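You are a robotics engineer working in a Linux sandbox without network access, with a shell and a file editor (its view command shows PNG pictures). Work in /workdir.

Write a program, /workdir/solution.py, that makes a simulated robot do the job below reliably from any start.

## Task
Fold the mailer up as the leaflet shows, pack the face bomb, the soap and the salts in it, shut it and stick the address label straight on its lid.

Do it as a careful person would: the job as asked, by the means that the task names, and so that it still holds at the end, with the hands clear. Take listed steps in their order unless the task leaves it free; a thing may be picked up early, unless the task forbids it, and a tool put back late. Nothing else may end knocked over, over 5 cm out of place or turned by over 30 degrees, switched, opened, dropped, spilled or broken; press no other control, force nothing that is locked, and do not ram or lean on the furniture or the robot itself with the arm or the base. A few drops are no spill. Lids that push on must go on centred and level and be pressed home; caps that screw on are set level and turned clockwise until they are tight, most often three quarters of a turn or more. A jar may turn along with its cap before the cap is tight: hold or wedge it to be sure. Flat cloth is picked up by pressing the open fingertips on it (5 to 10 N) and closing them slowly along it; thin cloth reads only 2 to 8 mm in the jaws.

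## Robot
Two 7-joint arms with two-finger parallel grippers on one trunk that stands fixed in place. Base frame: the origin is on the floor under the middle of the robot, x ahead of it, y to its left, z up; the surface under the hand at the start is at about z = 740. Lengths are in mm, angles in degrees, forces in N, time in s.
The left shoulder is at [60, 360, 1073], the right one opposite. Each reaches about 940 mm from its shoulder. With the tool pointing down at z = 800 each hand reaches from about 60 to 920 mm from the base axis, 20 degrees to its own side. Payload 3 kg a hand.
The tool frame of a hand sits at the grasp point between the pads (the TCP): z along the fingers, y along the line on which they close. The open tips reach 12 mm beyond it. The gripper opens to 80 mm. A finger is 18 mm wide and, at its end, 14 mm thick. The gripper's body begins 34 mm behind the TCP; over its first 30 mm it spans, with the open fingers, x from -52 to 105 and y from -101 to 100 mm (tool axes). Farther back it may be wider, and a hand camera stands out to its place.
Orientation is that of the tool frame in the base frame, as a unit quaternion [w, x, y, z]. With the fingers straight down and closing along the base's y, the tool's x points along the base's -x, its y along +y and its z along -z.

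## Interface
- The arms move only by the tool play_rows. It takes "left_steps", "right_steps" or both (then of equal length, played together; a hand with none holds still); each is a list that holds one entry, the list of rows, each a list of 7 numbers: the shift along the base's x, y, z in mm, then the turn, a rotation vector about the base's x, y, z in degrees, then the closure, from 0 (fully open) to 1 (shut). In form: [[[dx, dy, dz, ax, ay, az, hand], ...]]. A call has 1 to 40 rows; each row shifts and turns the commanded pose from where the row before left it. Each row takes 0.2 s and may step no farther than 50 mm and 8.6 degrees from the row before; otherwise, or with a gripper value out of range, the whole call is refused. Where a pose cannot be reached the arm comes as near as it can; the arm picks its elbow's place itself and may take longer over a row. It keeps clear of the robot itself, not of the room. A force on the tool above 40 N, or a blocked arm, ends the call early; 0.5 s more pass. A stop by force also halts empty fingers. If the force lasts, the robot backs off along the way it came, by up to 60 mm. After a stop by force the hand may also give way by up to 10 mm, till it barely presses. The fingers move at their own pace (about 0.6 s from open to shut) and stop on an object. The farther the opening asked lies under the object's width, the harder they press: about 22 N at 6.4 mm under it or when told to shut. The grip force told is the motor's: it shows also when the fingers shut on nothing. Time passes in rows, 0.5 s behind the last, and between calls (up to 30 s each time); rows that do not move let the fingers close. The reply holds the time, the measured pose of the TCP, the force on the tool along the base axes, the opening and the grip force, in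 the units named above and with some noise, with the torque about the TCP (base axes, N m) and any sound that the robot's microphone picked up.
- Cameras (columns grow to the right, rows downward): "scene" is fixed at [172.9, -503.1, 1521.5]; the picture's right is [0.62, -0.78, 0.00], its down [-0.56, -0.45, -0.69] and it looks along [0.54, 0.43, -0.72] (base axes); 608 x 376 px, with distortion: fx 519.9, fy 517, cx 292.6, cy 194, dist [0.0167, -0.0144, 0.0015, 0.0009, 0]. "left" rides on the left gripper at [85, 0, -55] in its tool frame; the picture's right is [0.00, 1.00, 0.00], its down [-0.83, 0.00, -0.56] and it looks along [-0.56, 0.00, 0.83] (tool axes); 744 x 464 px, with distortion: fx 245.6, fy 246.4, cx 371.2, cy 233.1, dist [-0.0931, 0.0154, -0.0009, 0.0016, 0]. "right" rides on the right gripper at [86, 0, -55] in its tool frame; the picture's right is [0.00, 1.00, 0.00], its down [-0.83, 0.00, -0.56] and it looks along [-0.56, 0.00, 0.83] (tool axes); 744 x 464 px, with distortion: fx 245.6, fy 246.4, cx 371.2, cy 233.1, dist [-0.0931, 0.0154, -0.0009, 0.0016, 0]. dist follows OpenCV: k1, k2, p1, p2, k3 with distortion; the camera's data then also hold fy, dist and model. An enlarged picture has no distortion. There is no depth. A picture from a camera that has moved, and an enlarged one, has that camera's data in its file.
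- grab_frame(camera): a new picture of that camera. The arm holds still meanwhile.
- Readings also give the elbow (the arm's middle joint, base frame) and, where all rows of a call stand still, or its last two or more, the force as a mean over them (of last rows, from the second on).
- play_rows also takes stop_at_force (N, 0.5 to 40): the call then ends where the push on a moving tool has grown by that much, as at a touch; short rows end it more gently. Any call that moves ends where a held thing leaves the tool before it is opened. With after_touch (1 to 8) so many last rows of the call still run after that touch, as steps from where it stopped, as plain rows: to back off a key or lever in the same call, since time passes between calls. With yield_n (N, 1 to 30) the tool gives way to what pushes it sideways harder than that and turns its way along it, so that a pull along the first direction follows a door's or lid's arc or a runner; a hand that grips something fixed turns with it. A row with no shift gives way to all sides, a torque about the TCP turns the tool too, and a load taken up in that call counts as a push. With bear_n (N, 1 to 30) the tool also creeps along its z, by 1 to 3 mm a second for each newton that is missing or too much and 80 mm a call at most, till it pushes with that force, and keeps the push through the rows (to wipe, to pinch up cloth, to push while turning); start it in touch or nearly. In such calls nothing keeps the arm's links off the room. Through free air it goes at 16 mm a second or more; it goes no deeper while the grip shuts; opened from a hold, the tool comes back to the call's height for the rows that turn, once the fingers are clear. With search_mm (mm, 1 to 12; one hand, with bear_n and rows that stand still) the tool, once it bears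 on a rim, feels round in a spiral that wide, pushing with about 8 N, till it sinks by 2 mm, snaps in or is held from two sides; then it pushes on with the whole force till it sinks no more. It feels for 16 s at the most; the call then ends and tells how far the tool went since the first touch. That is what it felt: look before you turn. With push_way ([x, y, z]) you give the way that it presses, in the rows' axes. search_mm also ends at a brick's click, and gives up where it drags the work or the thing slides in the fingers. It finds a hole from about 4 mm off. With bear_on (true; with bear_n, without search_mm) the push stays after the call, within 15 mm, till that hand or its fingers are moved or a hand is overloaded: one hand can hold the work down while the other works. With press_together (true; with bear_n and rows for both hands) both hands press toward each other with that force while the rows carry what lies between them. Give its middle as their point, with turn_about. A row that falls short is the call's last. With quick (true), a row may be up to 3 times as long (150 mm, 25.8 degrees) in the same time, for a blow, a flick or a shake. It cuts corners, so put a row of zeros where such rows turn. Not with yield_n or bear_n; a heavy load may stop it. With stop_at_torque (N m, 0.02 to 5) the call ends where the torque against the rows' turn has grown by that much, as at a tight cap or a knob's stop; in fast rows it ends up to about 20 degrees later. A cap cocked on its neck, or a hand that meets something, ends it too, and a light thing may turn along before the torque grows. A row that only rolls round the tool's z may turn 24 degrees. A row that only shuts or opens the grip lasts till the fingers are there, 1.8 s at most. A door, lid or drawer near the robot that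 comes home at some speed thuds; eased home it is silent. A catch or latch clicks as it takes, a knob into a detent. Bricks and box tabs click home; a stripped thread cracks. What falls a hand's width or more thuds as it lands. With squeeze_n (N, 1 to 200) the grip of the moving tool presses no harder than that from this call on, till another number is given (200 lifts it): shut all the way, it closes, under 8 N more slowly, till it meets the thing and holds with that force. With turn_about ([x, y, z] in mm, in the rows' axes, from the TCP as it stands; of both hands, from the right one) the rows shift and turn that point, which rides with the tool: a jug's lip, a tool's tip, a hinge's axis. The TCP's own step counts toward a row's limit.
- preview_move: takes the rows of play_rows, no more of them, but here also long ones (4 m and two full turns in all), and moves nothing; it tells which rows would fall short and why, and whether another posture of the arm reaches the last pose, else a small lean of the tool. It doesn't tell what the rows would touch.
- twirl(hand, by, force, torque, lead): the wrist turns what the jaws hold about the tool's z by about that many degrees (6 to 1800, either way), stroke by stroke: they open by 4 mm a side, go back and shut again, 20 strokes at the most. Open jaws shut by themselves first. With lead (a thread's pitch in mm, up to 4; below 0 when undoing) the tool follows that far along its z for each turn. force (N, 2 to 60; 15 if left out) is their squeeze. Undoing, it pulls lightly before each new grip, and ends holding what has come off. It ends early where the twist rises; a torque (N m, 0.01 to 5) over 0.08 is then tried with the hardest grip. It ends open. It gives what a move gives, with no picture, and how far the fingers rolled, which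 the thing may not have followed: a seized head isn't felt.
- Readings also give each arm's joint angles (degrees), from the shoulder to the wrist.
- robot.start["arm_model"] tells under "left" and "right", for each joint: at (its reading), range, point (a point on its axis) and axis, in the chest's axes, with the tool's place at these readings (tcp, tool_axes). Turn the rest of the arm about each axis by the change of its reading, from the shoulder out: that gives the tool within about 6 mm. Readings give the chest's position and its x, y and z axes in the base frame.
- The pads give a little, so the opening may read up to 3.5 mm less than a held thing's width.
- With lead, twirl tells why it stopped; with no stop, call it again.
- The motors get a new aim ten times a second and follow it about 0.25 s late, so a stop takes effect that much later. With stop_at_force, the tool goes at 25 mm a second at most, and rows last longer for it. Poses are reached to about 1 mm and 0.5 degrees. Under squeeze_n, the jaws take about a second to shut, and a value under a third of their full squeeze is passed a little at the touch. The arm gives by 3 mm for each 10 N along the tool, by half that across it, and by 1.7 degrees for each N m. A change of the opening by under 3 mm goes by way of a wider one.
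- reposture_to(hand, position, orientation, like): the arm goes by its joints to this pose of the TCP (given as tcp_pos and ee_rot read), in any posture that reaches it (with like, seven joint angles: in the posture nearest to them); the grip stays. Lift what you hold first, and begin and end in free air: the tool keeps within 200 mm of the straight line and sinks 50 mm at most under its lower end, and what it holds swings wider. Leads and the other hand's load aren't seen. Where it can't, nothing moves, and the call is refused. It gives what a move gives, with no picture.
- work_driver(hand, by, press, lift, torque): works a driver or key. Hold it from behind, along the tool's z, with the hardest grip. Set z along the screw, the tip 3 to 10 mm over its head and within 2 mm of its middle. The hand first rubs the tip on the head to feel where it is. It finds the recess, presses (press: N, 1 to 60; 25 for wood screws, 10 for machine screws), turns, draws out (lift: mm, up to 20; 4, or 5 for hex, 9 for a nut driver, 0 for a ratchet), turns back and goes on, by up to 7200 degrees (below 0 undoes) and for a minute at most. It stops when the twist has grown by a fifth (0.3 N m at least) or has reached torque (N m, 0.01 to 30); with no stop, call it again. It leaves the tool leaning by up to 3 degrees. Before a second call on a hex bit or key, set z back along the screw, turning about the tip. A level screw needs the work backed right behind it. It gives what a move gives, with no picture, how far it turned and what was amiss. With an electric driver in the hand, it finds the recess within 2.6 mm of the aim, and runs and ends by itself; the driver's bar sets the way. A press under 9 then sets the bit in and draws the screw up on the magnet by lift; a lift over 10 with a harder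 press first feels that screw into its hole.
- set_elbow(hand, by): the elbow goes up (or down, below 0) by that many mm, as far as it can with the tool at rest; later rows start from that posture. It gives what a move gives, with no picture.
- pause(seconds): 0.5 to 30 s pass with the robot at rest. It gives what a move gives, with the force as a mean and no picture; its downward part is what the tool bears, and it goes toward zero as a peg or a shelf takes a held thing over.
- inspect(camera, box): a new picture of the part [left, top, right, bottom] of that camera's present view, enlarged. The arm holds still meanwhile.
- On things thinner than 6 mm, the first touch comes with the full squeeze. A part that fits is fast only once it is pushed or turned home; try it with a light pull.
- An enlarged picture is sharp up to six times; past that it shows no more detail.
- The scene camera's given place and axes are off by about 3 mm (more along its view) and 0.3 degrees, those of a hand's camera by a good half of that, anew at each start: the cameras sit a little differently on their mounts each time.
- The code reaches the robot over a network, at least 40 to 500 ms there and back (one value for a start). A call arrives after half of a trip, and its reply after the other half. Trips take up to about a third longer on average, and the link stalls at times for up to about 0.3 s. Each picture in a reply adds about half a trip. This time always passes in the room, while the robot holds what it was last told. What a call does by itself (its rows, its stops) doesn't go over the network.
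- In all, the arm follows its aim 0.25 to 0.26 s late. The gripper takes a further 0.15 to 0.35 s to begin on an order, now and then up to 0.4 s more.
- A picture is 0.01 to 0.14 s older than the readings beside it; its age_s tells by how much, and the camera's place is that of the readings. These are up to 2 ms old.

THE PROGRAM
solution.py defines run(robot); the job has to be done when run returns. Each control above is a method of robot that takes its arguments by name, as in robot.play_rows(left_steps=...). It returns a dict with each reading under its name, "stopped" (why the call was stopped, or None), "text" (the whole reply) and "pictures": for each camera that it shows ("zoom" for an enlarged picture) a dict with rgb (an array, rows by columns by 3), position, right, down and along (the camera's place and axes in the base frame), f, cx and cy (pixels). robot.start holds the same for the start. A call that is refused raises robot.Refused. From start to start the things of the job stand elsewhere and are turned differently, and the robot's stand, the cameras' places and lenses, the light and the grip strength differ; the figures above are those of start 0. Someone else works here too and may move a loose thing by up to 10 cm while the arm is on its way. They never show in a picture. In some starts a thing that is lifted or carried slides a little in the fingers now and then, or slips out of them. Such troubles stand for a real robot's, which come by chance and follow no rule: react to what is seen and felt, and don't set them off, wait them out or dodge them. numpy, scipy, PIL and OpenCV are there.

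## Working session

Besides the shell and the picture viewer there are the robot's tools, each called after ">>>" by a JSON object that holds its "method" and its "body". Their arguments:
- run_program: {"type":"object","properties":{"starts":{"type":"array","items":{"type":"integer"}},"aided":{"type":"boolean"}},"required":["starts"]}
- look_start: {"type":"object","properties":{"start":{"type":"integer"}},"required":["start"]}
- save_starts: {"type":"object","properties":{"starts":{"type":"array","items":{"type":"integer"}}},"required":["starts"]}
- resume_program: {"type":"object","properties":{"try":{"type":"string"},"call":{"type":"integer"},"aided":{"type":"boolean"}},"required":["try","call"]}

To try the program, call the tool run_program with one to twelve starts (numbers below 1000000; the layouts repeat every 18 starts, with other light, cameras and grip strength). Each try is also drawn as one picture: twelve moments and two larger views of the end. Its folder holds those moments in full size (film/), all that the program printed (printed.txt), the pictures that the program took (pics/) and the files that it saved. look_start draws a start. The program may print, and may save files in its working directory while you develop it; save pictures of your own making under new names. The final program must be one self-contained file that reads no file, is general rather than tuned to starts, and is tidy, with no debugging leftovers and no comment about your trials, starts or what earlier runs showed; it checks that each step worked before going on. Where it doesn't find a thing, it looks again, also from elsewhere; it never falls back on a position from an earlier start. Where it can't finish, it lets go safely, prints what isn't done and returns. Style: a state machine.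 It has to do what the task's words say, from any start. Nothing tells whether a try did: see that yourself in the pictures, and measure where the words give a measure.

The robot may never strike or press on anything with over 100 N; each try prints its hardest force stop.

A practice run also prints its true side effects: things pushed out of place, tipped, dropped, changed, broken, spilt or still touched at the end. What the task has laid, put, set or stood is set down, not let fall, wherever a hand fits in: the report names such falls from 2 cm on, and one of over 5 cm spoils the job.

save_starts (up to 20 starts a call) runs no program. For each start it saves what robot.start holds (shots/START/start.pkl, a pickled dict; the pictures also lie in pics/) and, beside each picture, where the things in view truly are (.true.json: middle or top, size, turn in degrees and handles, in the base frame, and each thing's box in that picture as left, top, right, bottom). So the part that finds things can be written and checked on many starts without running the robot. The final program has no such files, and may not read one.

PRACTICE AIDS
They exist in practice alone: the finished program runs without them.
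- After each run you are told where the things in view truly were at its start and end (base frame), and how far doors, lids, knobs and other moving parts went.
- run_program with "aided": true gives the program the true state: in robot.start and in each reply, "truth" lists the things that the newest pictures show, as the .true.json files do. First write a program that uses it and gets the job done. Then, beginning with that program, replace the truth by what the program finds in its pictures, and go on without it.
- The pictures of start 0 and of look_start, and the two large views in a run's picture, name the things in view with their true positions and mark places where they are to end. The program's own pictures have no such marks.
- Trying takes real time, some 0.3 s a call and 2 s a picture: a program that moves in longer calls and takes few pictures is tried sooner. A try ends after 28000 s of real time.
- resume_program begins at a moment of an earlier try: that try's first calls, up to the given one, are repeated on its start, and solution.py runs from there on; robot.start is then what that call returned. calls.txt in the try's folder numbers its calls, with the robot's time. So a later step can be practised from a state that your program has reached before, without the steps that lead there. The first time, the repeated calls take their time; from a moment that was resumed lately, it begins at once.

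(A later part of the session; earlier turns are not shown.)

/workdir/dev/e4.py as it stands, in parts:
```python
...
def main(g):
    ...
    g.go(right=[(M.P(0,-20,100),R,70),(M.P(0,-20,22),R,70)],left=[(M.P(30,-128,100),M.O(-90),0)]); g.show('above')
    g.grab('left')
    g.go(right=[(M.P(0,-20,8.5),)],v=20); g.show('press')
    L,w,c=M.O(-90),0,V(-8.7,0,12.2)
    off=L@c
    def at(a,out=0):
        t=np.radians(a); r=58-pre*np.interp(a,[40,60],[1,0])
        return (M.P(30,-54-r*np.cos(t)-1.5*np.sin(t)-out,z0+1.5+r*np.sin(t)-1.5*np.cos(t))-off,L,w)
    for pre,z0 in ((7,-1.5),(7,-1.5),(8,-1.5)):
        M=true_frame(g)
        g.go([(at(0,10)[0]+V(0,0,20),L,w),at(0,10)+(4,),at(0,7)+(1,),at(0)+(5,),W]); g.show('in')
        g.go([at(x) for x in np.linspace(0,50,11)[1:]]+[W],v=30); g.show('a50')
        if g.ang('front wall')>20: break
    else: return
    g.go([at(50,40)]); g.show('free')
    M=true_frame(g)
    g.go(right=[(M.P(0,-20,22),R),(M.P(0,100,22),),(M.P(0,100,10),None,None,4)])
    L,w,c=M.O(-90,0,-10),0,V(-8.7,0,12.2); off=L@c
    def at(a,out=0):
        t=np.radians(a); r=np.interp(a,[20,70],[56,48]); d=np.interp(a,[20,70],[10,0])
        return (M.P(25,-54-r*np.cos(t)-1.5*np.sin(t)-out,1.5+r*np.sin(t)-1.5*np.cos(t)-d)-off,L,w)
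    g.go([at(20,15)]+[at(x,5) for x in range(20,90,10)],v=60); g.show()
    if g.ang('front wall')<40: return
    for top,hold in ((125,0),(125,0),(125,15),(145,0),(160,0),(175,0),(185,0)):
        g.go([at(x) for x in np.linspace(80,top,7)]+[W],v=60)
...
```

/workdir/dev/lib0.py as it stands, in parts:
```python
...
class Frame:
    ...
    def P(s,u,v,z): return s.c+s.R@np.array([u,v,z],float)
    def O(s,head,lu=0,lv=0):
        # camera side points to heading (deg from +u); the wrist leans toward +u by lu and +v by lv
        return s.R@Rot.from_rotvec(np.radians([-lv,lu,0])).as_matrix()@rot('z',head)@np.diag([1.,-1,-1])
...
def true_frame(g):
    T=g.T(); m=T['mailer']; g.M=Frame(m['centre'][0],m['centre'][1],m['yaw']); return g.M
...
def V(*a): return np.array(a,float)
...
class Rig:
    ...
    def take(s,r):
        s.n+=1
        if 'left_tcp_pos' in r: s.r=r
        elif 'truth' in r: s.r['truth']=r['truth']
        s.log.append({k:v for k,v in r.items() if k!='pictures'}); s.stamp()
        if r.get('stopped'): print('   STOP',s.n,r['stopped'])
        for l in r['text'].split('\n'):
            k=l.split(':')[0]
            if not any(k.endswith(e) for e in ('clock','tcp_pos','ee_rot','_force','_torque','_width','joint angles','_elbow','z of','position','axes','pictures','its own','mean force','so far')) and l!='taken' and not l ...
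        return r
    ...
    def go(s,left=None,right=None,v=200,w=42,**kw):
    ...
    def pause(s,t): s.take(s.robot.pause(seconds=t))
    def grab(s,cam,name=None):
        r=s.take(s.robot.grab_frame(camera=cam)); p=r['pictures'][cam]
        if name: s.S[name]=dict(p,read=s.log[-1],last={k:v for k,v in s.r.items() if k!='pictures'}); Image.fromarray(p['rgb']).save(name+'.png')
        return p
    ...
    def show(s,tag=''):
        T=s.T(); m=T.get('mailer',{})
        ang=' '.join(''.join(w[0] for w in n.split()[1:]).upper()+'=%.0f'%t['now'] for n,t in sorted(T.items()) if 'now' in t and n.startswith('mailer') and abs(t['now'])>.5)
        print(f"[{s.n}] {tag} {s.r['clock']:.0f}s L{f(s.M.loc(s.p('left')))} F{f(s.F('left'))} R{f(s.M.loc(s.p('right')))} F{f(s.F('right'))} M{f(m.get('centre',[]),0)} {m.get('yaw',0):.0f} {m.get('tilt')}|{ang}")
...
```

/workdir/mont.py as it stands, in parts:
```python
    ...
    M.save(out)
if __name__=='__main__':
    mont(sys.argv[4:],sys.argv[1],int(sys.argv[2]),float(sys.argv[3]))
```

```bash
cd /workdir && ls pics runs/012_start12 runs/012_start12/* | head -80; cat runs/012_start12/out.txt | cut -c1-220; cat dev/e3.py
```

```text
runs/012_start12/S.pkl
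runs/012_start12/calls.txt
runs/012_start12/film.png
runs/012_start12/out.txt
runs/012_start12/printed.txt
runs/012_start12/solution.py

pics:
m.png
ortho.png
scenes0.png
scenes1.png

runs/012_start12:
S.pkl
calls.txt
film
film.png
out.txt
pics
printed.txt
solution.py

runs/012_start12/film:
00_0s.png
01_13s.png
02_20s.png
03_32s.png
04_45s.png
05_52s.png
06_64s.png
07_69s.png
08_81s.png
09_93s.png
10_107s.png
11_128s.png

runs/012_start12/pics:
000_left.json
000_left.png
000_right.json
000_right.png
000_scene.json
000_scene.png
002_left.json
002_left.png
[1] above t=3.7 L[597.1  71.9 841.7][ 0.8  0.9 -0.4] R[634.3 -34.  762.6][ 0.1  0.9 -0.2] M[636 -55 741]-176.0 0 | 
[3] press t=6.2 L[596.1  71.8 842.3][-0.7  0.   0.2] R[634.6 -33.9 757.8][-6.7  0.2 24.7] M[636 -54 741]-176.0 0 | 
[5] down t=10.0 L[597.   69.1 754. ][-0.1 -0.2  0.2] R[634.7 -33.9 757.8][-6.9  0.2 24.8] M[636 -54 741]-176.0 0 | 
[6] in t=12.8 L[598.3  62.6 752.9][-0.6  8.2  0.7] R[635.7 -34.9 757.7][-5.  -0.8 23.7] M[637 -56 741]-176.0 0 | 
[7] a50 t=16.4 L[598.6  42.4 795.6][ 0.   0.1 -0.1] R[636.4 -35.7 757.7][-3.9 -2.2 24.4] M[638 -56 741]-176.0 0 | FW=1
[9] down t=20.1 L[596.5  66.7 752.9][0.3 0.2 0.1] R[636.5 -35.7 757.7][-3.  -2.6 24.1] M[638 -56 741]-176.0 0 | FW=1
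[10] in t=22.9 L[598.   61.  752.2][-2.8 12.5  2.6] R[636.7 -36.  757.7][-2.5 -3.  24. ] M[638 -57 741]-176.0 0 | FW=1
[11] a50 t=26.4 L[599.4  43.8 794.2][ 0.2  5.1 -0.7] R[636.9 -36.5 757.6][-2.7 -3.2 24.1] M[638 -57 741]-176.0 0 | FW=47
[12] free t=28.4 L[595.6  81.  795.1][-0.1  0.1 -0.3] R[636.9 -36.5 757.6][-2.8 -3.6 23.8] M[638 -57 741]-176.0 0 | FW=20
[13]  t=32.4 L[595.6  81.  795.1][-0.1 -0.1 -0. ] R[637.  -36.5 757.6][-2.5 -3.5 24. ] M[638 -57 741]-176.0 0 | FW=20
[16] top70 t=39.8 L[600.2  31.5 792.7][ 0.5  4.1 -0.5] R[ 640.4 -104.   757.9][-6.7 -0.9 25.1] M[638 -57 744]-176.0 3 | BW=3 FW=58
[17]   back t=41.6 L[599.7  37.3 788.9][ 0.1  2.6 -0.9] R[ 640.5 -104.   757.9][-6.3 -0.5 24.8] M[639 -58 744]-176.0 3 | BW=3 FW=51
[18]   back t=43.4 L[599.3  42.6 783.3][-0.4  1.9 -1.2] R[ 640.6 -104.   757.9][-6.  -0.5 24.8] M[639 -58 743]-176.0 2 | BW=2 FW=45
[19]   back t=45.2 L[598.6  47.5 776.1][-0.3  1.2 -0.7] R[ 640.6 -103.9  757.7][-5.7 -0.4 24.3] M[639 -57 742]-176.0 0 | FW=40
[20] free t=47.4 L[597.8  60.8 760.7][ 0.2 -1.1  3. ] R[ 640.7 -103.9  757.6][-5.   0.1 23.7] M[639 -57 741]-176.0 0 | FW=28
[21] top90 t=51.8 L[601.4  12.4 797.6][ 0.   4.4 -0.1] R[ 640.9 -104.1  757.8][-5.1 -0.3 24.4] M[639 -58 743]-176.0 2 | BW=2 FW=84
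[22]   back t=53.6 L[600.7  19.3 796.3][-0.1  2.9 -0.5] R[ 640.9 -104.3  758. ][-4.5 -0.6 24.4] M[639 -58 743]-176.0 1 | BW=2 FW=75
[23]   back t=55.3 L[599.1  26.  794.2][-0.4  1.8 -0.8] R[ 640.9 -104.3  758. ][-4.2 -0.3 24. ] M[639 -58 742]-176.0 1 | BW=1 FW=67
[24]   back t=57.1 L[599.1  33.4 791. ][-0.   1.4 -1.3] R[ 640.9 -104.3  757.9][-4.5 -0.1 23.8] M[639 -58 742]-176.0 0 | FW=60
[25] free t=59.2 L[598.   52.1 775.4][-0.1  0.2 -0.1] R[ 641.  -104.3  757.8][-4.5 -0.3 23.7] M[639 -58 741]-176.0 0 | FW=42
[26] top110 t=63.7 L[602.7  -4.9 795.9][-0.   3.1 -0.1] R[ 641.1 -104.4  757.9][-4.4 -0.5 23.6] M[639 -58 742]-176.0 1 | BW=1 FW=106
[27]   back t=65.4 L[602.3   1.1 798. ][-0.4  2.6 -0.2] R[ 641.2 -104.4  757.8][-3.8 -0.  23.6] M[639 -58 742]-176.0 0 | FW=98
[28]   back t=67.2 L[601.5   7.8 798.6][-0.   2.3  0.4] R[ 641.2 -104.4  757.8][-3.6 -0.2 23.2] M[639 -58 742]-176.0 0 | FW=91
[29]   back t=69.0 L[601.9  14.7 795.5][ 0.   2.  -0.3] R[ 641.3 -104.4  757.9][-3.6 -0.2 23.3] M[639 -58 742]-176.0 0 | FW=82
[30] free t=71.1 L[598.3  39.7 790.4][0.1 0.3 0.1] R[ 641.3 -104.4  757.8][-3.6 -0.6 23.3] M[639 -58 741]-176.0 0 | FW=55
[31] top130 t=75.7 L[604.3 -21.5 790. ][1.3 2.4 2.4] R[ 641.4 -104.4  757.8][-3.5 -0.3 23.5] M[640 -58 741]-176.0 0 | FW=126
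[32]   back t=77.5 L[603.1 -15.5 792.9][0.6 2.2 1.7] R[ 641.4 -104.5  757.8][-3.5 -0.1 23.1] M[640 -58 741]-176.0 0 | FW=119
[33]   back t=79.3 L[602.5  -8.4 795.3][-0.8  2.2  0.5] R[ 641.4 -104.5  757.8][-3.  -0.5 23.2] M[640 -58 742]-176.0 0 | FW=110
[34]   back t=81.1 L[602.3  -2.8 797.2][-0.4  1.7  0.3] R[ 641.4 -104.5  757.9][-3.   0.1 23.1] M[640 -58 741]-176.0 0 | FW=103
[35] free t=83.3 L[600.2  20.3 797.2][0.1 0.5 0.1] R[ 641.7 -104.4  757.7][-3.3 -0.4 23. ] M[640 -58 741]-176.0 0 | FW=76
[36] top150 t=88.1 L[604.  -32.2 779.2][-4.3  5.6 10.8] R[ 641.7 -104.4  757.8][-2.  -0.2 22.9] M[640 -58 741]-176.0 0 | FW=144 LFE=-19 RFE=-19
[37]   back t=89.9 L[603.8 -29.6 782.4][-0.5  0.8  4. ] R[ 641.8 -104.4  757.8][-2.6 -0.2 23. ] M[640 -58 741]-176.0 0 | FW=139 LFE=-11 RFE=-11
[38]   back t=91.7 L[602.9 -24.4 785.9][0.6 1.1 2.9] R[ 641.8 -104.4  757.8][-2.4 -0.3 22.9] M[640 -58 741]-176.0 0 | FW=132 LFE=-6 RFE=-6
[39]   back t=93.4 L[603.3 -18.5 789.7][-0.9  1.8  1.2] R[ 641.8 -104.4  757.8][-2.7 -0.2 23.1] M[640 -58 741]-176.0 0 | FW=123 LFE=-6 RFE=-6
[40] free t=95.5 L[602.4   3.1 798.3][0.  1.3 0.1] R[ 641.8 -104.5  757.8][-2.7 -0.4 23.2] M[640 -58 741]-176.0 0 | FW=96 LFE=-6 RFE=-6
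[41]  t=106.5 L[602.4   3.  798.3][-0.1  1.1  0.1] R[ 641.9 -104.5  757.8][-2.6 -0.5 23.2] M[640 -58 741]-176.0 0 | FW=96 LFE=-6 RFE=-6
[42]  t=127.5 L[602.4   3.  798.3][-0.1  1.   0.1] R[ 642.  -104.5  757.8][-2.4 -0.4 23. ] M[640 -58 741]-176.0 0 | FW=96 LFE=-6 RFE=-6
W=(None,None,None,3)
def main(g):
    M=true_frame(g)
    R=M.O(90,0,35)
    g.go(right=[(M.P(0,-20,100),R,70),(M.P(0,-20,22),R,70)],left=[(M.P(30,-128,100),M.O(-90),0)]); g.show('above')
    g.grab('left')
    g.go(right=[(M.P(0,-20,7),)],v=20); g.show('press')
    L,w,c,pre=M.O(-90),0,V(-8.7,0,12.2),4.5
    off=L@c; z0=0.4
    def at(a,out=0,d=None):
        t=np.radians(a)
        if a<=90:
            r=58-pre*np.interp(a,[40,60],[1,0])
            if d is None: d=np.interp(a,[50,80],[0,8])
            return (M.P(30,-54-r*np.cos(t)-1.5*np.sin(t)-out,z0+1.5+r*np.sin(t)-1.5*np.cos(t)-d)-off,L,w)
        return (M.P(30,-54-50*np.cos(t)-1.5*np.sin(t)-out,z0+1.5+50*np.sin(t)-1.5*np.cos(t))-off,L,w)
    for pre,z0 in ((4.5,-0.3),(7,-0.3),(9,-0.3)):
        g.go([(at(0,10)[0]+V(0,0,20),L,w)]); g.go([at(0,10),W],v=30); g.show('down')
        g.go([at(0),W],v=10); g.show('in')
        g.go([at(x) for x in np.linspace(0,50,11)[1:]]+[W],v=30); g.show('a50')
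        if g.ang('front wall')>20: break
    else: return
    g.go([at(50,40),W]); g.show('free'); g.pause(3); g.show()
    g.go(right=[(M.P(0,-20,22),),(M.P(0,50,22),)]); g.go(right=[(M.P(0,50,7),)],v=30)
    L=M.O(-90,0,-25);off=L@c
    for top in (70,90,110,130,150):
        a0=g.ang('front wall')
        g.go([at(a0,10,10)]+[at(x,0,10) for x in np.linspace(a0,top,7)]+[W],v=50); g.show('top%d'%top)
        for x in (top-8,top-16,top-24): g.go([at(x,0,10),W],v=50); g.show('  back')
        g.go([at(top-45,5,10),W],v=50); g.show('free')
    g.pause(10);g.show()
    g.pause(20);g.show()
```

View /workdir/start0/pics/000_scene.png

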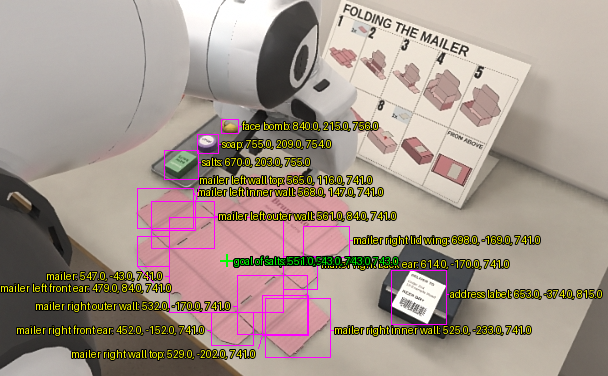

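```bash
cd /workdir && python3 - <<'E'
s=open('dev/e4.py').read()
s=s.replace("((7,-1.5),(7,-1.5),(8,-1.5))","((7,-0.6),(8,-0.8),(9,-1))")
s=s.replace("g.go([(at(0,10)[0]+V(0,0,20),L,w),at(0,10)+(4,),at(0,7)+(1,),at(0)+(5,),W]); g.show('in')",
"g.go([(at(0,11)[0]+V(0,0,20),L,w),(at(0,11)[0]+V(0,0,4),L,w,3),at(0,11)+(4,),at(0)+(7,),W]); g.show('in')")
s=s.replace("(M.P(0,100,10),None,None,4)","(M.P(0,100,10),None,None,6)")
open('dev/e4.py','w').write(s)
E
dev/mk lib0.py e4.py
```

```text
(no output)
```

>>> {"method": "run_program", "body": {"starts": [12], "aided": true}}

```text
start 12: the program ran to its end; ended at 82 s after 22 calls; force stops 1, the hardest at 51 N; side effects: order box front is still touched; order box back is still touched; picture: runs/017_start12/film.png
truly, at the start (base frame, mm): mailer middle [636.0, -55.0, 741.0], turned -176.0 degrees; face bomb middle [535.0, 331.0, 756.0], turned 130.0 degrees; mailer inside top [636.0, -59.0, 743.0], turned -176.0 degrees; soap middle [547.0, 247.0, 754.0], turned -172.0 degrees; salts middle [560.0, 163.0, 755.0], turned -172.0 degrees; address label middle [655.0, -390.0, 815.0], turned -110.0 degrees; mailer right lid wing middle [539.0, -227.0, 741.0], turned to 0.0 degrees (shut 90.0, open 0.0); mailer right back ear middle [523.0, -144.0, 741.0], turned to 0.0 degrees (shut 90.0, open 0.0); mailer lid middle [647.0, -219.0, 741.0], turned to -0.0 degrees (shut 90.0, open 0.0); mailer tuck flap middle [652.0, -296.0, 741.0], turned to -0.0 degrees (shut 90.0, open 0.0); mailer back wall middle [641.0, -138.0, 741.0], turned to -0.0 degrees (shut 90.0, open 0.0); label feeder middle [695.0, -404.0, 777.0], turned -110.0 degrees; mailer right outer wall middle [508.0, -63.0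, 741.0], turned to -0.0 degrees (shut 90.0, open 0.0); order pan middle [547.0, 247.0, 745.0], turned -172.0 degrees; mailer right wall top middle [476.0, -66.0, 741.0], turned to 0.0 degrees (shut 90.0, open 0.0); mailer right inner wall middle [444.0, -68.0, 741.0], turned to 0.0 degrees (shut 90.0, open 0.0)
truly, at the end (base frame, mm): mailer middle [646.0, -63.0, 741.0], turned -177.0 degrees; face bomb middle [535.0, 331.0, 756.0], turned 130.0 degrees; mailer inside top [646.0, -67.0, 743.0], turned -177.0 degrees; soap middle [547.0, 247.0, 754.0], turned -172.0 degrees; salts middle [560.0, 163.0, 755.0], turned -172.0 degrees; mailer back wall middle [651.0, -146.0, 741.0], turned to -0.0 degrees (shut 90.0, open 0.0); mailer front wall middle [645.0, -33.0, 758.0], turned to 145.0 degrees (shut 90.0, open 0.0); mailer lid middle [655.0, -227.0, 742.0], turned to 0.1 degrees (shut 90.0, open 0.0); mailer right front ear middle [527.0, -34.0, 764.0], turned to -18.7 degrees (shut 90.0, open 0.0); mailer right outer wall middle [519.0, -70.0, 742.0], turned to 0.2 degrees (shut 90.0, open 0.0); mailer right back ear middle [532.0, -151.0, 742.0], turned to 0.5 degrees (shut 90.0, open 0.0); mailer left back ear middle [769.0, -138.0, 742.0], turned to 0.2 degrees (shut 90.0, open 0.0); mailer right lid wing middle [547.0, -234.0, 742.0], turned to 0.4 degrees (shut 90.0, open 0.0); mailer left lid wing middle [763.0, -222.0, 742.0], turned to 0.2 degrees (shut 90.0, open 0.0); mailer right wall top middle [487.0, -72.0, 742.0], turned to 0.1 degrees (shut 90.0, open 0.0); mailer left front ear middle [762.0, -21.0, 764.0], turned to -18.7 degrees (shut 90.0, open 0.0)
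truly, parts that move: mailer right lid wing turns from 90 (shut) to 0 (open) degrees: 0 at the start, 0 to 0.4 on the way, 0.4 at the end; mailer right back ear turns from 90 (shut) to 0 (open) degrees: 0 at the start, 0 to 0.5 on the way, 0.5 at the end; mailer lid turns from 90 (shut) to 0 (open) degrees: -0 at the start, -0 to 0.2 on the way, 0.1 at the end; mailer tuck flap turns from 90 (shut) to 0 (open) degrees: -0 at the start, -0 to -0 on the way, -0 at the end; mailer back wall turns from 90 (shut) to 0 (open) degrees: -0 at the start, -0 to 2.9 on the way, -0 at the end; mailer right outer wall turns from 90 (shut) to 0 (open) degrees: -0 at the start, -0 to 0.2 on the way, 0.2 at the end; mailer right wall top turns from 90 (shut) to 0 (open) degrees: 0 at the start, 0 to 0.1 on the way, 0.1 at the end; mailer right inner wall turns from 90 (shut) to 0 (open) degrees: 0 at the start, 0 to 0 on the way, 0 at the end
```

```bash
cd /workdir && ./last
```

```text
/workdir/runs/017_start12
[1] above 4s L(30.1,-129.4,102.0) F(0.6,0.8,0.0) R(-0.2,-22.7,22.7) F(-0.3,1.8,0.5) M(636,-55,741) -176 0|
[3] press 6s L(30.2,-129.3,101.9) F(-0.8,-0.7,1.2) R(-0.8,-21.1,17.4) F(-4.2,-0.7,18.1) M(636,-55,741) -176 0|
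[4] in 11s L(28.5,-118.5,12.2) F(-2.5,12.5,4.3) R(-2.3,-19.1,17.5) F(-3.0,-3.8,19.2) M(638,-57,741) -176 0|
[5] a50 14s L(30.1,-99.1,54.7) F(-0.0,-0.3,0.0) R(-2.6,-18.4,17.4) F(-2.6,-5.1,19.5) M(638,-58,741) -176 0|FW=6
[6] in 19s L(28.8,-118.9,12.3) F(-4.5,15.5,5.2) R(-1.4,-20.3,17.6) F(-1.2,-6.2,19.0) M(639,-59,741) -176 0|FW=6
[7] a50 23s L(30.1,-100.5,52.8) F(0.2,4.5,-1.3) R(-1.5,-20.0,17.6) F(-1.5,-6.2,19.3) M(639,-59,741) -176 0|FW=49
[8] free 24s L(29.7,-138.8,54.1) F(-0.5,0.1,-0.1) R(-1.5,-20.0,17.6) F(0.2,-4.0,16.4) M(639,-59,741) -176 0|FW=22
[10]  30s L(23.5,-80.7,61.0) F(-0.6,4.4,1.5) R(-1.1,99.8,17.5) F(-2.3,-2.2,16.9) M(640,-60,743) -176 1|BW=1 FW=71
[11] top125 33s L(24.1,-40.2,53.7) F(0.9,3.8,1.1) R(-1.1,99.8,17.5) F(-3.3,-1.9,17.9) M(640,-60,744) -176 3|BW=3 FW=122
[12] free 36s L(24.0,-98.4,56.9) F(-0.3,0.3,-0.1) R(-1.2,99.8,17.5) F(-3.1,-0.9,17.6) M(640,-60,742) -176 0|FW=64
[13] top125 39s L(25.1,-38.8,52.7) F(-0.8,3.5,0.6) R(-1.2,99.8,17.5) F(-2.7,-0.3,17.6) M(640,-60,744) -176 3|BW=3 FW=124
[14] free 42s L(24.8,-97.7,57.6) F(-0.1,0.1,0.1) R(-1.2,99.8,17.5) F(-2.8,-0.1,17.5) M(640,-60,742) -176 0|FW=69
[16] top125 62s L(24.7,-38.9,53.1) F(-0.0,2.8,0.5) R(-1.3,99.9,17.5) F(-2.3,-0.4,17.5) M(640,-60,744) -176 2|BW=2 FW=124
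[17] free 65s L(25.0,-97.2,57.7) F(-0.1,0.1,0.0) R(-1.3,99.9,17.5) F(-1.8,-0.4,17.4) M(640,-60,742) -176 0|FW=73
[18] top145 68s L(24.4,-27.8,43.4) F(-2.1,8.2,5.9) R(-1.6,100.6,17.6) F(-1.2,-1.0,16.8) M(640,-61,741) -176 0|FW=140 RFE=-6
[19] free 71s L(25.4,-97.1,58.3) F(-0.1,0.3,0.1) R(-1.7,100.6,17.6) F(-1.8,-1.2,17.1) M(640,-61,742) -176 0|FW=78 RFE=-1
[20] top160 74s L(22.8,-22.5,40.4) F(-6.0,14.5,22.2) R(-2.4,103.0,17.5) F(1.6,-5.3,15.5) M(642,-63,741) -176 0|FW=144 RFE=-14
[21] free 78s L(24.0,-96.2,58.2) F(0.1,0.2,-0.2) R(-2.4,102.9,17.5) F(-0.0,-5.0,16.7) M(642,-63,742) -176 0|FW=83 RFE=-6
   STOP 22 stopped in row 15 (left hand): the force on the tool passed its limit at 51 N (the readings are from after the stop); the commanded pose is now the measured one
[22] ABORT 82s L(21.7,-23.2,40.2) F(-4.2,8.7,8.2) R(-2.6,104.1,18.2) F(1.8,2.0,3.7) M(645,-63,742) -177 0|FW=145 RFE=-18
```

```bash
cd /workdir
cat > dev/ortho.py <<'E'
import pickle,numpy as np,cv2,json,sys
def proj(p,P):
    d=P-np.array(p['position']); x=d@np.array(p['right']);y=d@np.array(p['down']);z=d@np.array(p['along'])
    ok=z>1; z=np.where(ok,z,1); x=x/z;y=y/z; r=x*x+y*y
    if p.get('dist') is not None:
        k1,k2,p1,p2,k3=p['dist']; s=1+k1*r+k2*r*r
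        x,y=x*s+2*p1*x*y+p2*(r+2*x*x),y*s+p1*(r+2*y*y)+2*p2*x*y
    ok&=r<5
    return np.where(ok,p['f']*x+p['cx'],-1),np.where(ok,p.get('fy',p['f'])*y+p['cy'],-1)
def truth(i):
    T={}
    for c in('scene','left','right'):
        for t in json.load(open(f'/workdir/shots/{i}/pics/000_{c}.true.json'))['things']: T[t['name']]=t
    return T
if __name__=='__main__':
    tiles=[]
    for i in range(18):
        S=pickle.load(open(f'shots/{i}/start.pkl','rb'))
        X,Y=np.meshgrid(np.arange(1150,150,-4.),np.arange(720,-720,-4.),indexing='ij')
        P=np.stack([X,Y,X*0+740],-1); out=np.zeros(X.shape+(3,),np.uint8)
        for c in('scene','right','left'):
            p=S['pictures'][c]; u,v=proj(p,P); im=cv2.remap(p['rgb'],u.astype('f'),v.astype('f'),1)
            h,w=p['rgb'].shape[:2]
            m=(u>0)&(u<w-1)&(v>0)&(v<(h-1 if c=='scene' else 250))
            out[m]=im[m]
        for x in(300,400,500): cv2.line(out,(0,(1150-x)//4),(20,(1150-x)//4),(255,255,0))
        cv2.putText(out,str(i),(5,20),0,.7,(255,255,0),2); tiles.append(out)
    tiles+=[tiles[0]*0]*2
    cv2.imwrite('pics/m.png',np.vstack([np.hstack(tiles[i:i+4]) for i in range(0,20,4)])[...,::-1])
E
python3 dev/ortho.py
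```

```text
(no output)
```

View /workdir/pics/m.png

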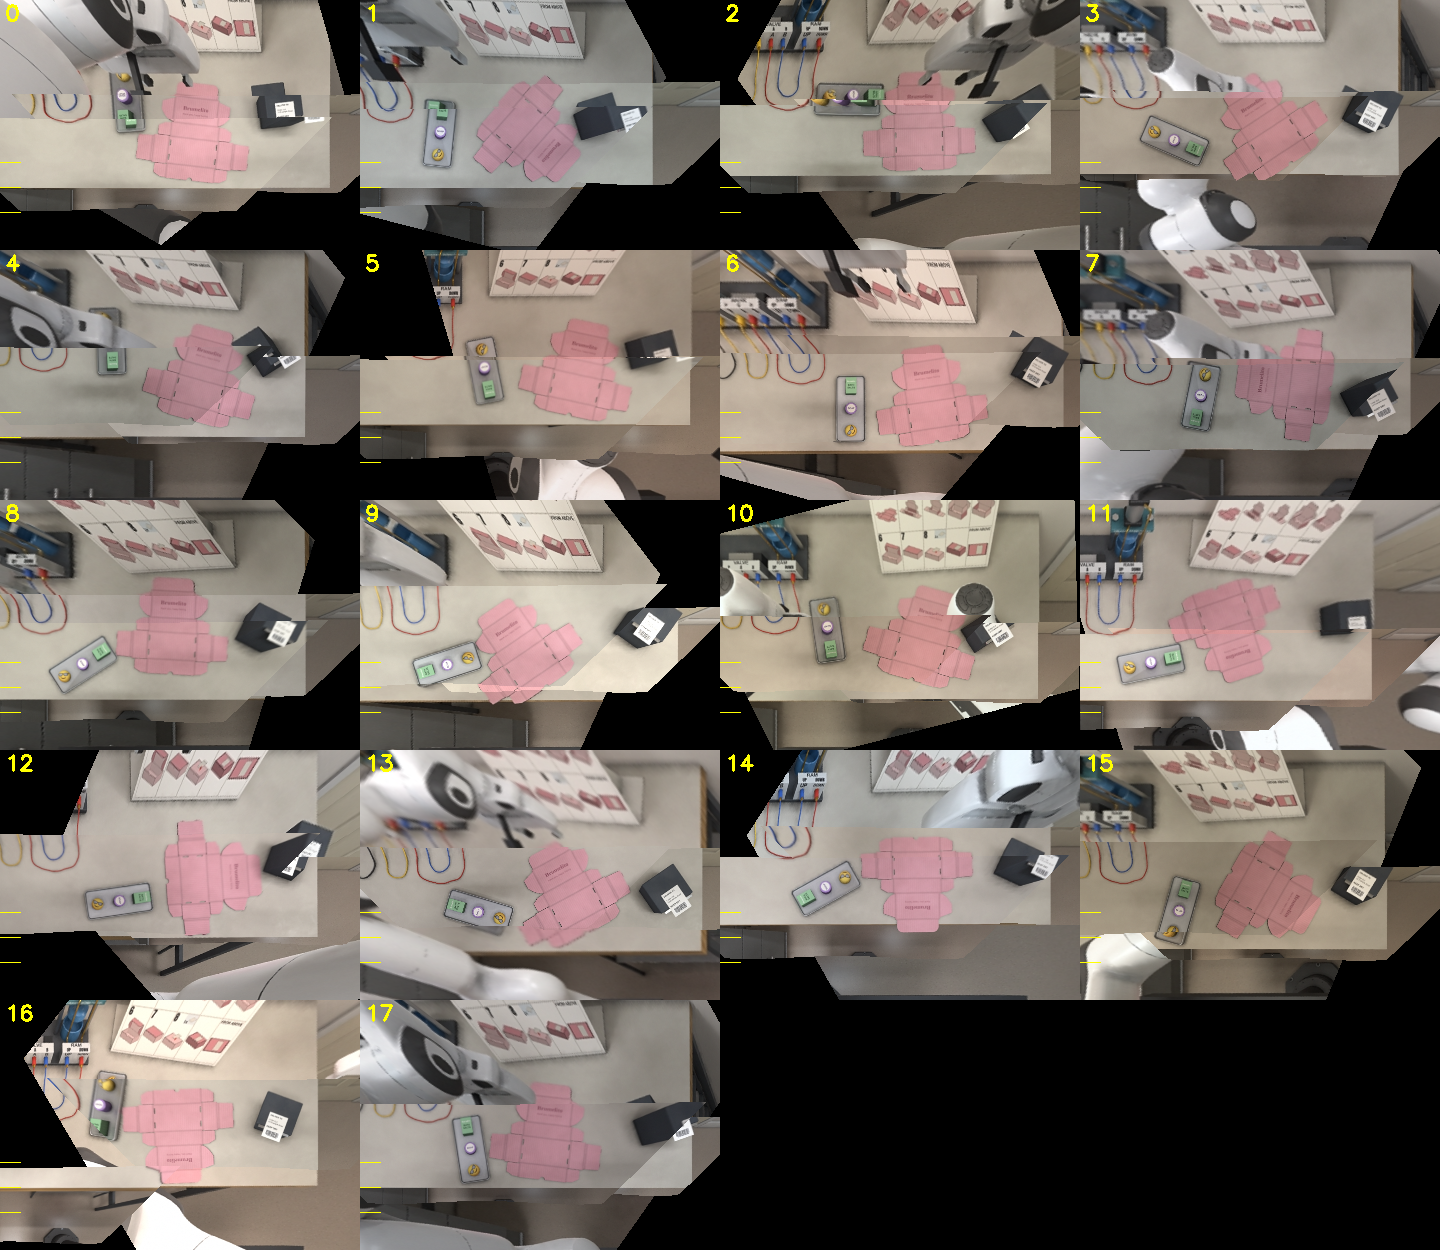

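```bash
cd /workdir && cat > dev/e5.py <<'E'
W=(None,None,None,3)
def main(g):
    M=true_frame(g)
    R=M.O(0)
    g.go(right=[(M.P(0,0,100),R,78),(M.P(0,0,20),R),(M.P(0,0,9),R,None,6),W]); g.grab('right'); g.show('press')
    g.go(right=[(M.P(-10,-25,9),)],v=60); g.show('drag')
    g.go(right=[(None,M.O(-15))],w=20); g.show('twist')
    g.go(right=[(None,M.O(0))],w=20); g.show('twist')
    g.go(right=[(M.P(-10,-25,30),)]); M=true_frame(g)
    R=M.O(0,20)
    g.go(right=[(M.P(70,0,30),R),(M.P(70,0,20),R),(M.P(70,0,6),R,None,7),W]); g.show('hold')
    for name,L,w in (('tip',M.O(180),0),('side edge',M.O(180,-25),0),('back edge',M.O(180,0,15),0),('open back edge',M.O(180,0,15),30)):
        pts=np.array([[x,y,12.2] for x in(-8.7,8.7) for y in(-14-w/2,14+w/2)])@L.T; z=3.4-pts[:,2].min()
        g.go([(M.P(-70,0,60),L,w),(M.P(-70,0,z+4),),(M.P(-70,0,z-3),None,None,5),W]); g.show(name)
        g.go([(M.P(-100,0,z-3),)],v=30); g.show(' out')
        g.pause(1); g.show(' creep')
        g.go([(M.P(-70,0,z-3),)],v=30); g.show(' in')
        g.go([(M.P(-70,0,60),)])
E
dev/mk lib0.py e5.py
```

```text
(no output)
```

>>> {"method": "run_program", "body": {"starts": [2], "aided": true}}

```text
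start 2: the program ran to its end; ended at 6 s after 3 calls; force stops 1, the hardest at 40 N; side effects: order box is still touched; order box front is still touched; picture: runs/018_start2/film.png
truly, at the start (base frame, mm): mailer middle [587.0, -70.0, 741.0], turned -89.0 degrees; face bomb middle [751.0, 298.0, 756.0], turned 121.0 degrees; mailer inside top [591.0, -70.0, 743.0], turned -89.0 degrees; soap middle [749.0, 213.0, 754.0], turned 179.0 degrees; salts middle [747.0, 128.0, 755.0], turned 179.0 degrees; address label middle [622.0, -423.0, 815.0], turned -57.0 degrees; label feeder middle [658.0, -400.0, 777.0], turned -57.0 degrees; mailer right inner wall middle [592.0, -262.0, 741.0], turned to 0.0 degrees (shut 90.0, open 0.0); mailer right wall top middle [591.0, -230.0, 741.0], turned to 0.0 degrees (shut 90.0, open 0.0); mailer right outer wall middle [590.0, -198.0, 741.0], turned to -0.0 degrees (shut 90.0, open 0.0); mailer left inner wall middle [582.0, 121.0, 741.0], turned to 0.0 degrees (shut 90.0, open 0.0); mailer right front ear middle [509.0, -191.0, 741.0], turned to -0.0 degrees (shut 90.0, open 0.0); mailer left wall top middle [583.0, 89.0, 741.0], turned to 0.0 degrees (shut 90.0, open 0.0); mailer right back ear middle [672.0, -187.0, 741.0], turned to 0.0 degrees (shut 90.0, open 0.0); mailer left outer wall middle [584.0, 57.0, 741.0], turned to -0.0 degrees (shut 90.0, open 0.0); mailer left front ear middle [502.0, 46.0, 741.0], turned to -0.0 degrees (shut 90.0, open 0.0)
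truly, at the end (base frame, mm): mailer middle [584.0, -69.0, 742.0], turned -88.0 degrees; face bomb middle [751.0, 298.0, 756.0], turned 121.0 degrees; mailer inside top [588.0, -69.0, 743.0], turned -88.0 degrees; soap middle [749.0, 213.0, 754.0], turned 179.0 degrees; salts middle [747.0, 128.0, 755.0], turned 179.0 degrees; mailer front wall middle [502.0, -71.0, 742.0], turned to 0.1 degrees (shut 90.0, open 0.0); mailer back wall middle [667.0, -67.0, 742.0], turned to -0.0 degrees (shut 90.0, open 0.0); mailer left outer wall middle [581.0, 58.0, 742.0], turned to 0.0 degrees (shut 90.0, open 0.0); mailer right outer wall middle [588.0, -197.0, 742.0], turned to 0.0 degrees (shut 90.0, open 0.0); mailer left front ear middle [499.0, 47.0, 742.0], turned to 0.0 degrees (shut 90.0, open 0.0); mailer right front ear middle [506.0, -190.0, 742.0], turned to 0.0 degrees (shut 90.0, open 0.0); mailer left back ear middle [663.0, 52.0, 742.0], turned to 0.0 degrees (shut 90.0, open 0.0); mailer right back ear middle [669.0, -185.0, 742.0], turned to 0.0 degrees (shut 90.0, open 0.0); mailer left wall top middle [580.0, 91.0, 742.0], turned to -0.0 degrees (shut 90.0, open 0.0); mailer right wall top middle [589.0, -229.0, 742.0], turned to 0.0 degrees (shut 90.0, open 0.0); mailer lid middle [749.0, -65.0, 742.0], turned to 0.0 degrees (shut 90.0, open 0.0)
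truly, parts that move: mailer right inner wall turns from 90 (shut) to 0 (open) degrees: 0 at the start, 0 to 0 on the way, 0 at the end; mailer right wall top turns from 90 (shut) to 0 (open) degrees: 0 at the start, 0 to 0 on the way, 0 at the end; mailer right outer wall turns from 90 (shut) to 0 (open) degrees: -0 at the start, -0 to -0 on the way, 0 at the end; mailer left inner wall turns from 90 (shut) to 0 (open) degrees: 0 at the start, 0 to 0 on the way, 0 at the end; mailer right front ear turns from 90 (shut) to 0 (open) degrees: -0 at the start, -0 to -0 on the way, 0 at the end; mailer left wall top turns from 90 (shut) to 0 (open) degrees: 0 at the start, 0 to 0 on the way, -0 at the end; mailer right back ear turns from 90 (shut) to 0 (open) degrees: 0 at the start, 0 to 0 on the way, 0 at the end; mailer left outer wall turns from 90 (shut) to 0 (open) degrees: -0 at the start, -0 to -0 on the way, 0 at the end
```

```bash
cd /workdir && ./last
```

```text
/workdir/runs/018_start2
[2] press 5s L(-267.4,-37.2,289.9) F(-0.1,0.2,-0.1) R(0.7,1.3,15.2) F(-2.7,-2.0,12.3) M(587,-70,741) -89 0|
   STOP 3 stopped in row 3 (right hand): the force on the tool passed its limit at 40 N (the readings are from after the stop); the commanded pose is now the measured one
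[3] ABORT 6s L(-267.3,-36.9,289.7) F(0.7,0.0,-0.5) R(-1.1,-4.1,15.4) F(-0.2,0.6,0.3) M(584,-69,742) -88 0|
```

```bash
cd /workdir && cat > dev/e5.py <<'E'
W=(None,None,None,3)
def main(g):
    g.strict=False
    M=true_frame(g)
    R=M.O(0)
    g.go(right=[(M.P(0,0,100),R,78),(M.P(0,0,20),R)]); g.grab('right')
    for z,v in ((12,20),(12,40),(12,80),(9,20),(9,40)):
        g.go(right=[(M.P(0,0,20),R),(M.P(0,0,z),R,None,6),W]); g.show('press')
        g.go(right=[(M.P(0,-30,z),)],v=v); g.show('drag%d'%v)
        g.go(right=[(None,M.O(-15))],w=v/2); g.show('twist')
        g.go(right=[(None,M.O(0)),(M.P(0,0,z),)],w=v/2,v=v); g.show('back')
    g.go(right=[(M.P(0,0,30),)]); M=true_frame(g)
    R=M.O(0,20)
    for name,L,w in (('tip',M.O(180),0),('side edge',M.O(180,-25),0),('back edge',M.O(180,0,15),0)):
        g.go(right=[(M.P(70,0,30),R),(M.P(70,0,20),R),(M.P(70,0,7),R,None,7),W]); g.show('hold')
        pts=np.array([[x,y,12.2] for x in(-8.7,8.7) for y in(-14-w/2,14+w/2)])@L.T; z=3.4-pts[:,2].min()
        g.go([(M.P(-70,0,60),L,w),(M.P(-70,0,z+4),),(M.P(-70,0,z-3),None,None,5),W]); g.show(name)
        g.go([(M.P(-90,0,z-3),)],v=15); g.show(' out')
        g.pause(1); g.show(' creep')
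        g.go([(M.P(-70,0,z-3),)],v=15); g.show(' in')
        g.go([(M.P(-70,0,60),)])
E
dev/mk lib0.py e5.py
```

```text
(no output)
```

>>> {"method": "run_program", "body": {"starts": [2], "aided": true}}

```text
start 2: the program ran to its end; ended at 86 s after 41 calls; force stops 4, the hardest at 40 N; side effects: order box is still touched; order box front is still touched; picture: runs/019_start2/film.png
truly, at the start (base frame, mm): mailer middle [587.0, -70.0, 741.0], turned -89.0 degrees; face bomb middle [751.0, 298.0, 756.0], turned 121.0 degrees; mailer inside top [591.0, -70.0, 743.0], turned -89.0 degrees; soap middle [749.0, 213.0, 754.0], turned 179.0 degrees; salts middle [747.0, 128.0, 755.0], turned 179.0 degrees; address label middle [622.0, -423.0, 815.0], turned -57.0 degrees; label feeder middle [658.0, -400.0, 777.0], turned -57.0 degrees; mailer right inner wall middle [592.0, -262.0, 741.0], turned to 0.0 degrees (shut 90.0, open 0.0); mailer right wall top middle [591.0, -230.0, 741.0], turned to 0.0 degrees (shut 90.0, open 0.0); mailer right outer wall middle [590.0, -198.0, 741.0], turned to -0.0 degrees (shut 90.0, open 0.0); mailer left inner wall middle [582.0, 121.0, 741.0], turned to 0.0 degrees (shut 90.0, open 0.0); mailer right front ear middle [509.0, -191.0, 741.0], turned to -0.0 degrees (shut 90.0, open 0.0); mailer left wall top middle [583.0, 89.0, 741.0], turned to 0.0 degrees (shut 90.0, open 0.0); mailer right back ear middle [672.0, -187.0, 741.0], turned to 0.0 degrees (shut 90.0, open 0.0); mailer left outer wall middle [584.0, 57.0, 741.0], turned to -0.0 degrees (shut 90.0, open 0.0); mailer left front ear middle [502.0, 46.0, 741.0], turned to -0.0 degrees (shut 90.0, open 0.0)
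truly, at the end (base frame, mm): mailer middle [564.0, -73.0, 741.0], turned -89.0 degrees; face bomb middle [751.0, 298.0, 756.0], turned 121.0 degrees; mailer inside top [568.0, -73.0, 743.0], turned -89.0 degrees; soap middle [749.0, 213.0, 754.0], turned 179.0 degrees; salts middle [747.0, 128.0, 755.0], turned 179.0 degrees; mailer right outer wall middle [566.0, -200.0, 742.0], turned to 0.1 degrees (shut 90.0, open 0.0); mailer left outer wall middle [561.0, 55.0, 742.0], turned to 0.0 degrees (shut 90.0, open 0.0); mailer right wall top middle [567.0, -232.0, 742.0], turned to -0.0 degrees (shut 90.0, open 0.0); mailer right front ear middle [484.0, -193.0, 742.0], turned to 0.2 degrees (shut 90.0, open 0.0); mailer right back ear middle [648.0, -189.0, 742.0], turned to 0.1 degrees (shut 90.0, open 0.0); mailer left wall top middle [560.0, 87.0, 742.0], turned to 0.0 degrees (shut 90.0, open 0.0); mailer front wall middle [481.0, -74.0, 742.0], turned to 0.1 degrees (shut 90.0, open 0.0); mailer left front ear middle [479.0, 44.0, 742.0], turned to 0.2 degrees (shut 90.0, open 0.0); mailer back wall middle [647.0, -71.0, 741.0], turned to 0.0 degrees (shut 90.0, open 0.0); mailer left back ear middle [643.0, 48.0, 742.0], turned to 0.1 degrees (shut 90.0, open 0.0); mailer right inner wall middle [568.0, -264.0, 742.0], turned to -0.0 degrees (shut 90.0, open 0.0)
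truly, parts that move: mailer right inner wall turns from 90 (shut) to 0 (open) degrees: 0 at the start, 0 to 0 on the way, -0 at the end; mailer right wall top turns from 90 (shut) to 0 (open) degrees: 0 at the start, 0 to 0 on the way, -0 at the end; mailer right outer wall turns from 90 (shut) to 0 (open) degrees: -0 at the start, -0 to 0.1 on the way, 0.1 at the end; mailer left inner wall turns from 90 (shut) to 0 (open) degrees: 0 at the start, 0 to 0 on the way, 0 at the end; mailer right front ear turns from 90 (shut) to 0 (open) degrees: -0 at the start, -0 to 0.2 on the way, 0.2 at the end; mailer left wall top turns from 90 (shut) to 0 (open) degrees: 0 at the start, 0 to 0 on the way, 0 at the end; mailer right back ear turns from 90 (shut) to 0 (open) degrees: 0 at the start, 0 to 0.1 on the way, 0.1 at the end; mailer left outer wall turns from 90 (shut) to 0 (open) degrees: -0 at the start, -0 to 0.1 on the way, 0 at the end
```

```bash
cd /workdir && ./last
```

```text
/workdir/runs/019_start2
[3] press 6s L(-267.4,-37.1,289.8) F(-0.1,0.0,-0.0) R(0.4,0.8,15.2) F(-0.8,-0.7,7.5) M(587,-70,741) -89 0|
[4] drag20 8s L(-267.3,-37.0,289.8) F(-0.4,-0.5,0.1) R(0.9,-27.4,15.2) F(2.7,-1.6,8.7) M(577,-70,741) -88 0|
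[5] twist 10s L(-267.3,-37.1,289.8) F(-0.1,1.0,0.7) R(1.4,-28.2,15.2) F(-0.6,-0.6,9.1) M(577,-70,741) -90 0|
[6] back 14s L(-267.3,-37.2,289.9) F(-0.3,0.2,-0.1) R(1.1,-0.3,15.3) F(-3.1,0.3,11.1) M(590,-69,741) -88 0|
[7] press 17s L(-267.4,-37.0,289.8) F(-0.2,-0.1,0.1) R(0.7,0.9,15.3) F(-1.1,1.9,6.1) M(590,-69,741) -88 0|
[8] drag40 18s L(-267.4,-37.0,289.7) F(-0.2,0.2,-0.4) R(0.8,-29.0,15.0) F(1.2,-1.0,5.9) M(578,-69,741) -88 0|
[9] twist 19s L(-267.3,-37.1,289.8) F(-0.2,-0.3,0.9) R(0.3,-28.8,15.0) F(-0.1,-0.6,7.7) M(578,-69,741) -89 0|
   STOP 10 stopped in row 8 (right hand): the force on the tool passed its limit at 40 N (the readings are from after the stop); the commanded pose is now the measured one
[10] back 22s L(-267.4,-36.9,289.7) F(0.5,-0.7,-0.4) R(1.0,-9.3,15.3) F(-1.9,0.6,3.0) M(588,-69,741) -88 0|
[11] press 24s L(-267.3,-37.0,289.8) F(0.1,-0.1,-0.3) R(-0.8,1.6,15.1) F(-1.3,-2.5,6.9) M(588,-69,741) -88 0|
[12] drag80 25s L(-267.3,-36.9,289.7) F(-0.2,0.9,0.1) R(-1.1,-28.5,15.2) F(2.3,-0.5,7.4) M(579,-69,741) -88 0|
[13] twist 26s L(-267.3,-37.0,289.8) F(-0.5,0.2,0.6) R(-1.5,-28.9,15.1) F(0.5,-1.2,7.1) M(579,-68,741) -89 0|
   STOP 14 stopped in row 4 (right hand): the force on the tool passed its limit at 40 N (the readings are from after the stop); the commanded pose is now the measured one
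[14] back 28s L(-267.3,-36.9,289.8) F(-0.8,0.3,-0.7) R(-1.1,-21.0,15.4) F(0.0,0.1,1.9) M(583,-70,741) -88 0|
[15] press 30s L(-267.3,-37.2,289.9) F(0.2,-0.1,0.3) R(-0.4,1.4,15.1) F(-1.3,-3.2,12.5) M(583,-70,741) -88 0|
[16] drag20 32s L(-267.4,-37.1,289.8) F(-0.6,0.2,0.7) R(-0.6,-25.2,15.3) F(3.0,-2.0,13.5) M(570,-69,741) -88 0|
[17] twist 34s L(-267.3,-37.1,289.9) F(0.0,0.5,0.4) R(-0.9,-27.7,15.1) F(-0.8,-2.6,13.3) M(569,-68,741) -90 0|
   STOP 18 stopped in row 13 (right hand): the force on the tool passed its limit at 40 N (the readings are from after the stop); the commanded pose is now the measured one
[18] back 37s L(-267.4,-36.9,289.7) F(0.1,0.1,0.8) R(-1.0,-18.9,15.4) F(-0.7,0.8,0.9) M(574,-71,741) -89 0|
[19] press 40s L(-267.3,-37.2,289.9) F(0.0,0.1,-0.1) R(-0.8,0.8,15.3) F(-4.5,-2.7,13.4) M(575,-70,741) -89 0|
[20] drag40 42s L(-267.3,-37.1,289.8) F(0.3,-0.5,0.7) R(-0.8,-26.6,15.2) F(2.9,-0.2,12.0) M(561,-70,741) -89 0|
[21] twist 43s L(-267.3,-37.1,289.9) F(0.6,-1.2,-0.8) R(-1.0,-28.0,15.0) F(1.1,-2.2,11.7) M(560,-70,741) -90 0|
   STOP 22 stopped in row 6 (right hand): the force on the tool passed its limit at 40 N (the readings are from after the stop); the commanded pose is now the measured one
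[22] back 44s L(-267.4,-36.9,289.7) F(0.5,-0.2,0.8) R(-2.3,-25.9,15.4) F(0.2,-0.4,1.8) M(561,-72,741) -89 0|
[24] hold 49s L(-268.8,-11.4,290.0) F(-0.0,0.1,0.3) R(69.4,0.1,17.1) F(-9.1,-1.5,28.4) M(562,-72,741) -89 0|
[25] tip 53s L(-69.7,-0.5,15.2) F(-2.5,3.1,6.2) R(69.4,0.3,17.1) F(-7.8,-1.6,27.6) M(562,-72,741) -89 0|
[26]  out 55s L(-87.2,-0.5,15.3) F(-0.2,-3.3,4.6) R(69.4,0.4,17.1) F(-6.6,-0.1,27.6) M(562,-72,741) -89 0|
[27]  creep 57s L(-87.7,-0.4,15.3) F(-1.0,-3.4,4.8) R(69.4,0.5,17.1) F(-5.8,0.4,27.3) M(562,-72,741) -89 0|
[28]  in 59s L(-70.9,0.8,15.2) F(1.4,5.2,7.2) R(69.7,0.6,17.1) F(-5.1,-0.4,25.9) M(562,-72,741) -89 0|
[30] hold 64s L(-68.9,0.5,59.7) F(-0.1,-0.4,0.2) R(69.3,-0.2,17.2) F(-8.7,-2.0,28.4) M(562,-72,741) -89 0|
[31] side edge 67s L(-69.0,0.2,17.8) F(-2.4,-0.0,7.9) R(69.2,-0.0,17.2) F(-8.9,-1.9,30.6) M(562,-72,741) -89 0|
[32]  out 68s L(-87.5,1.1,17.9) F(-0.3,-4.2,7.0) R(68.9,0.3,17.2) F(-8.8,-1.2,31.2) M(563,-72,741) -89 0|
[33]  creep 70s L(-87.5,1.1,17.8) F(-0.4,-4.6,7.7) R(68.9,0.3,17.2) F(-8.2,-1.0,30.3) M(563,-72,741) -89 0|
[34]  in 72s L(-70.4,0.3,18.0) F(0.5,5.0,7.7) R(69.9,0.9,17.2) F(-6.3,-3.1,30.1) M(563,-73,741) -89 0|
[36] hold 76s L(-70.2,-0.2,59.1) F(-0.1,0.1,0.0) R(68.9,0.2,17.0) F(-7.3,1.2,28.0) M(563,-73,741) -89 0|
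[37] back edge 79s L(-69.2,-1.1,17.5) F(-4.1,1.8,6.0) R(69.0,0.4,17.0) F(-6.7,1.1,27.9) M(563,-73,741) -89 0|
[38]  out 81s L(-86.2,1.3,18.1) F(-0.5,-6.5,6.6) R(69.0,0.5,17.0) F(-6.7,0.6,28.1) M(563,-73,741) -89 0|
[39]  creep 83s L(-86.3,1.4,18.0) F(-0.8,-6.2,6.1) R(68.9,0.5,17.1) F(-6.5,1.3,27.9) M(563,-73,741) -89 0|
[40]  in 85s L(-72.2,2.1,17.9) F(0.1,5.6,5.8) R(69.0,0.6,17.0) F(-6.8,-0.3,27.8) M(563,-73,741) -89 0|
```

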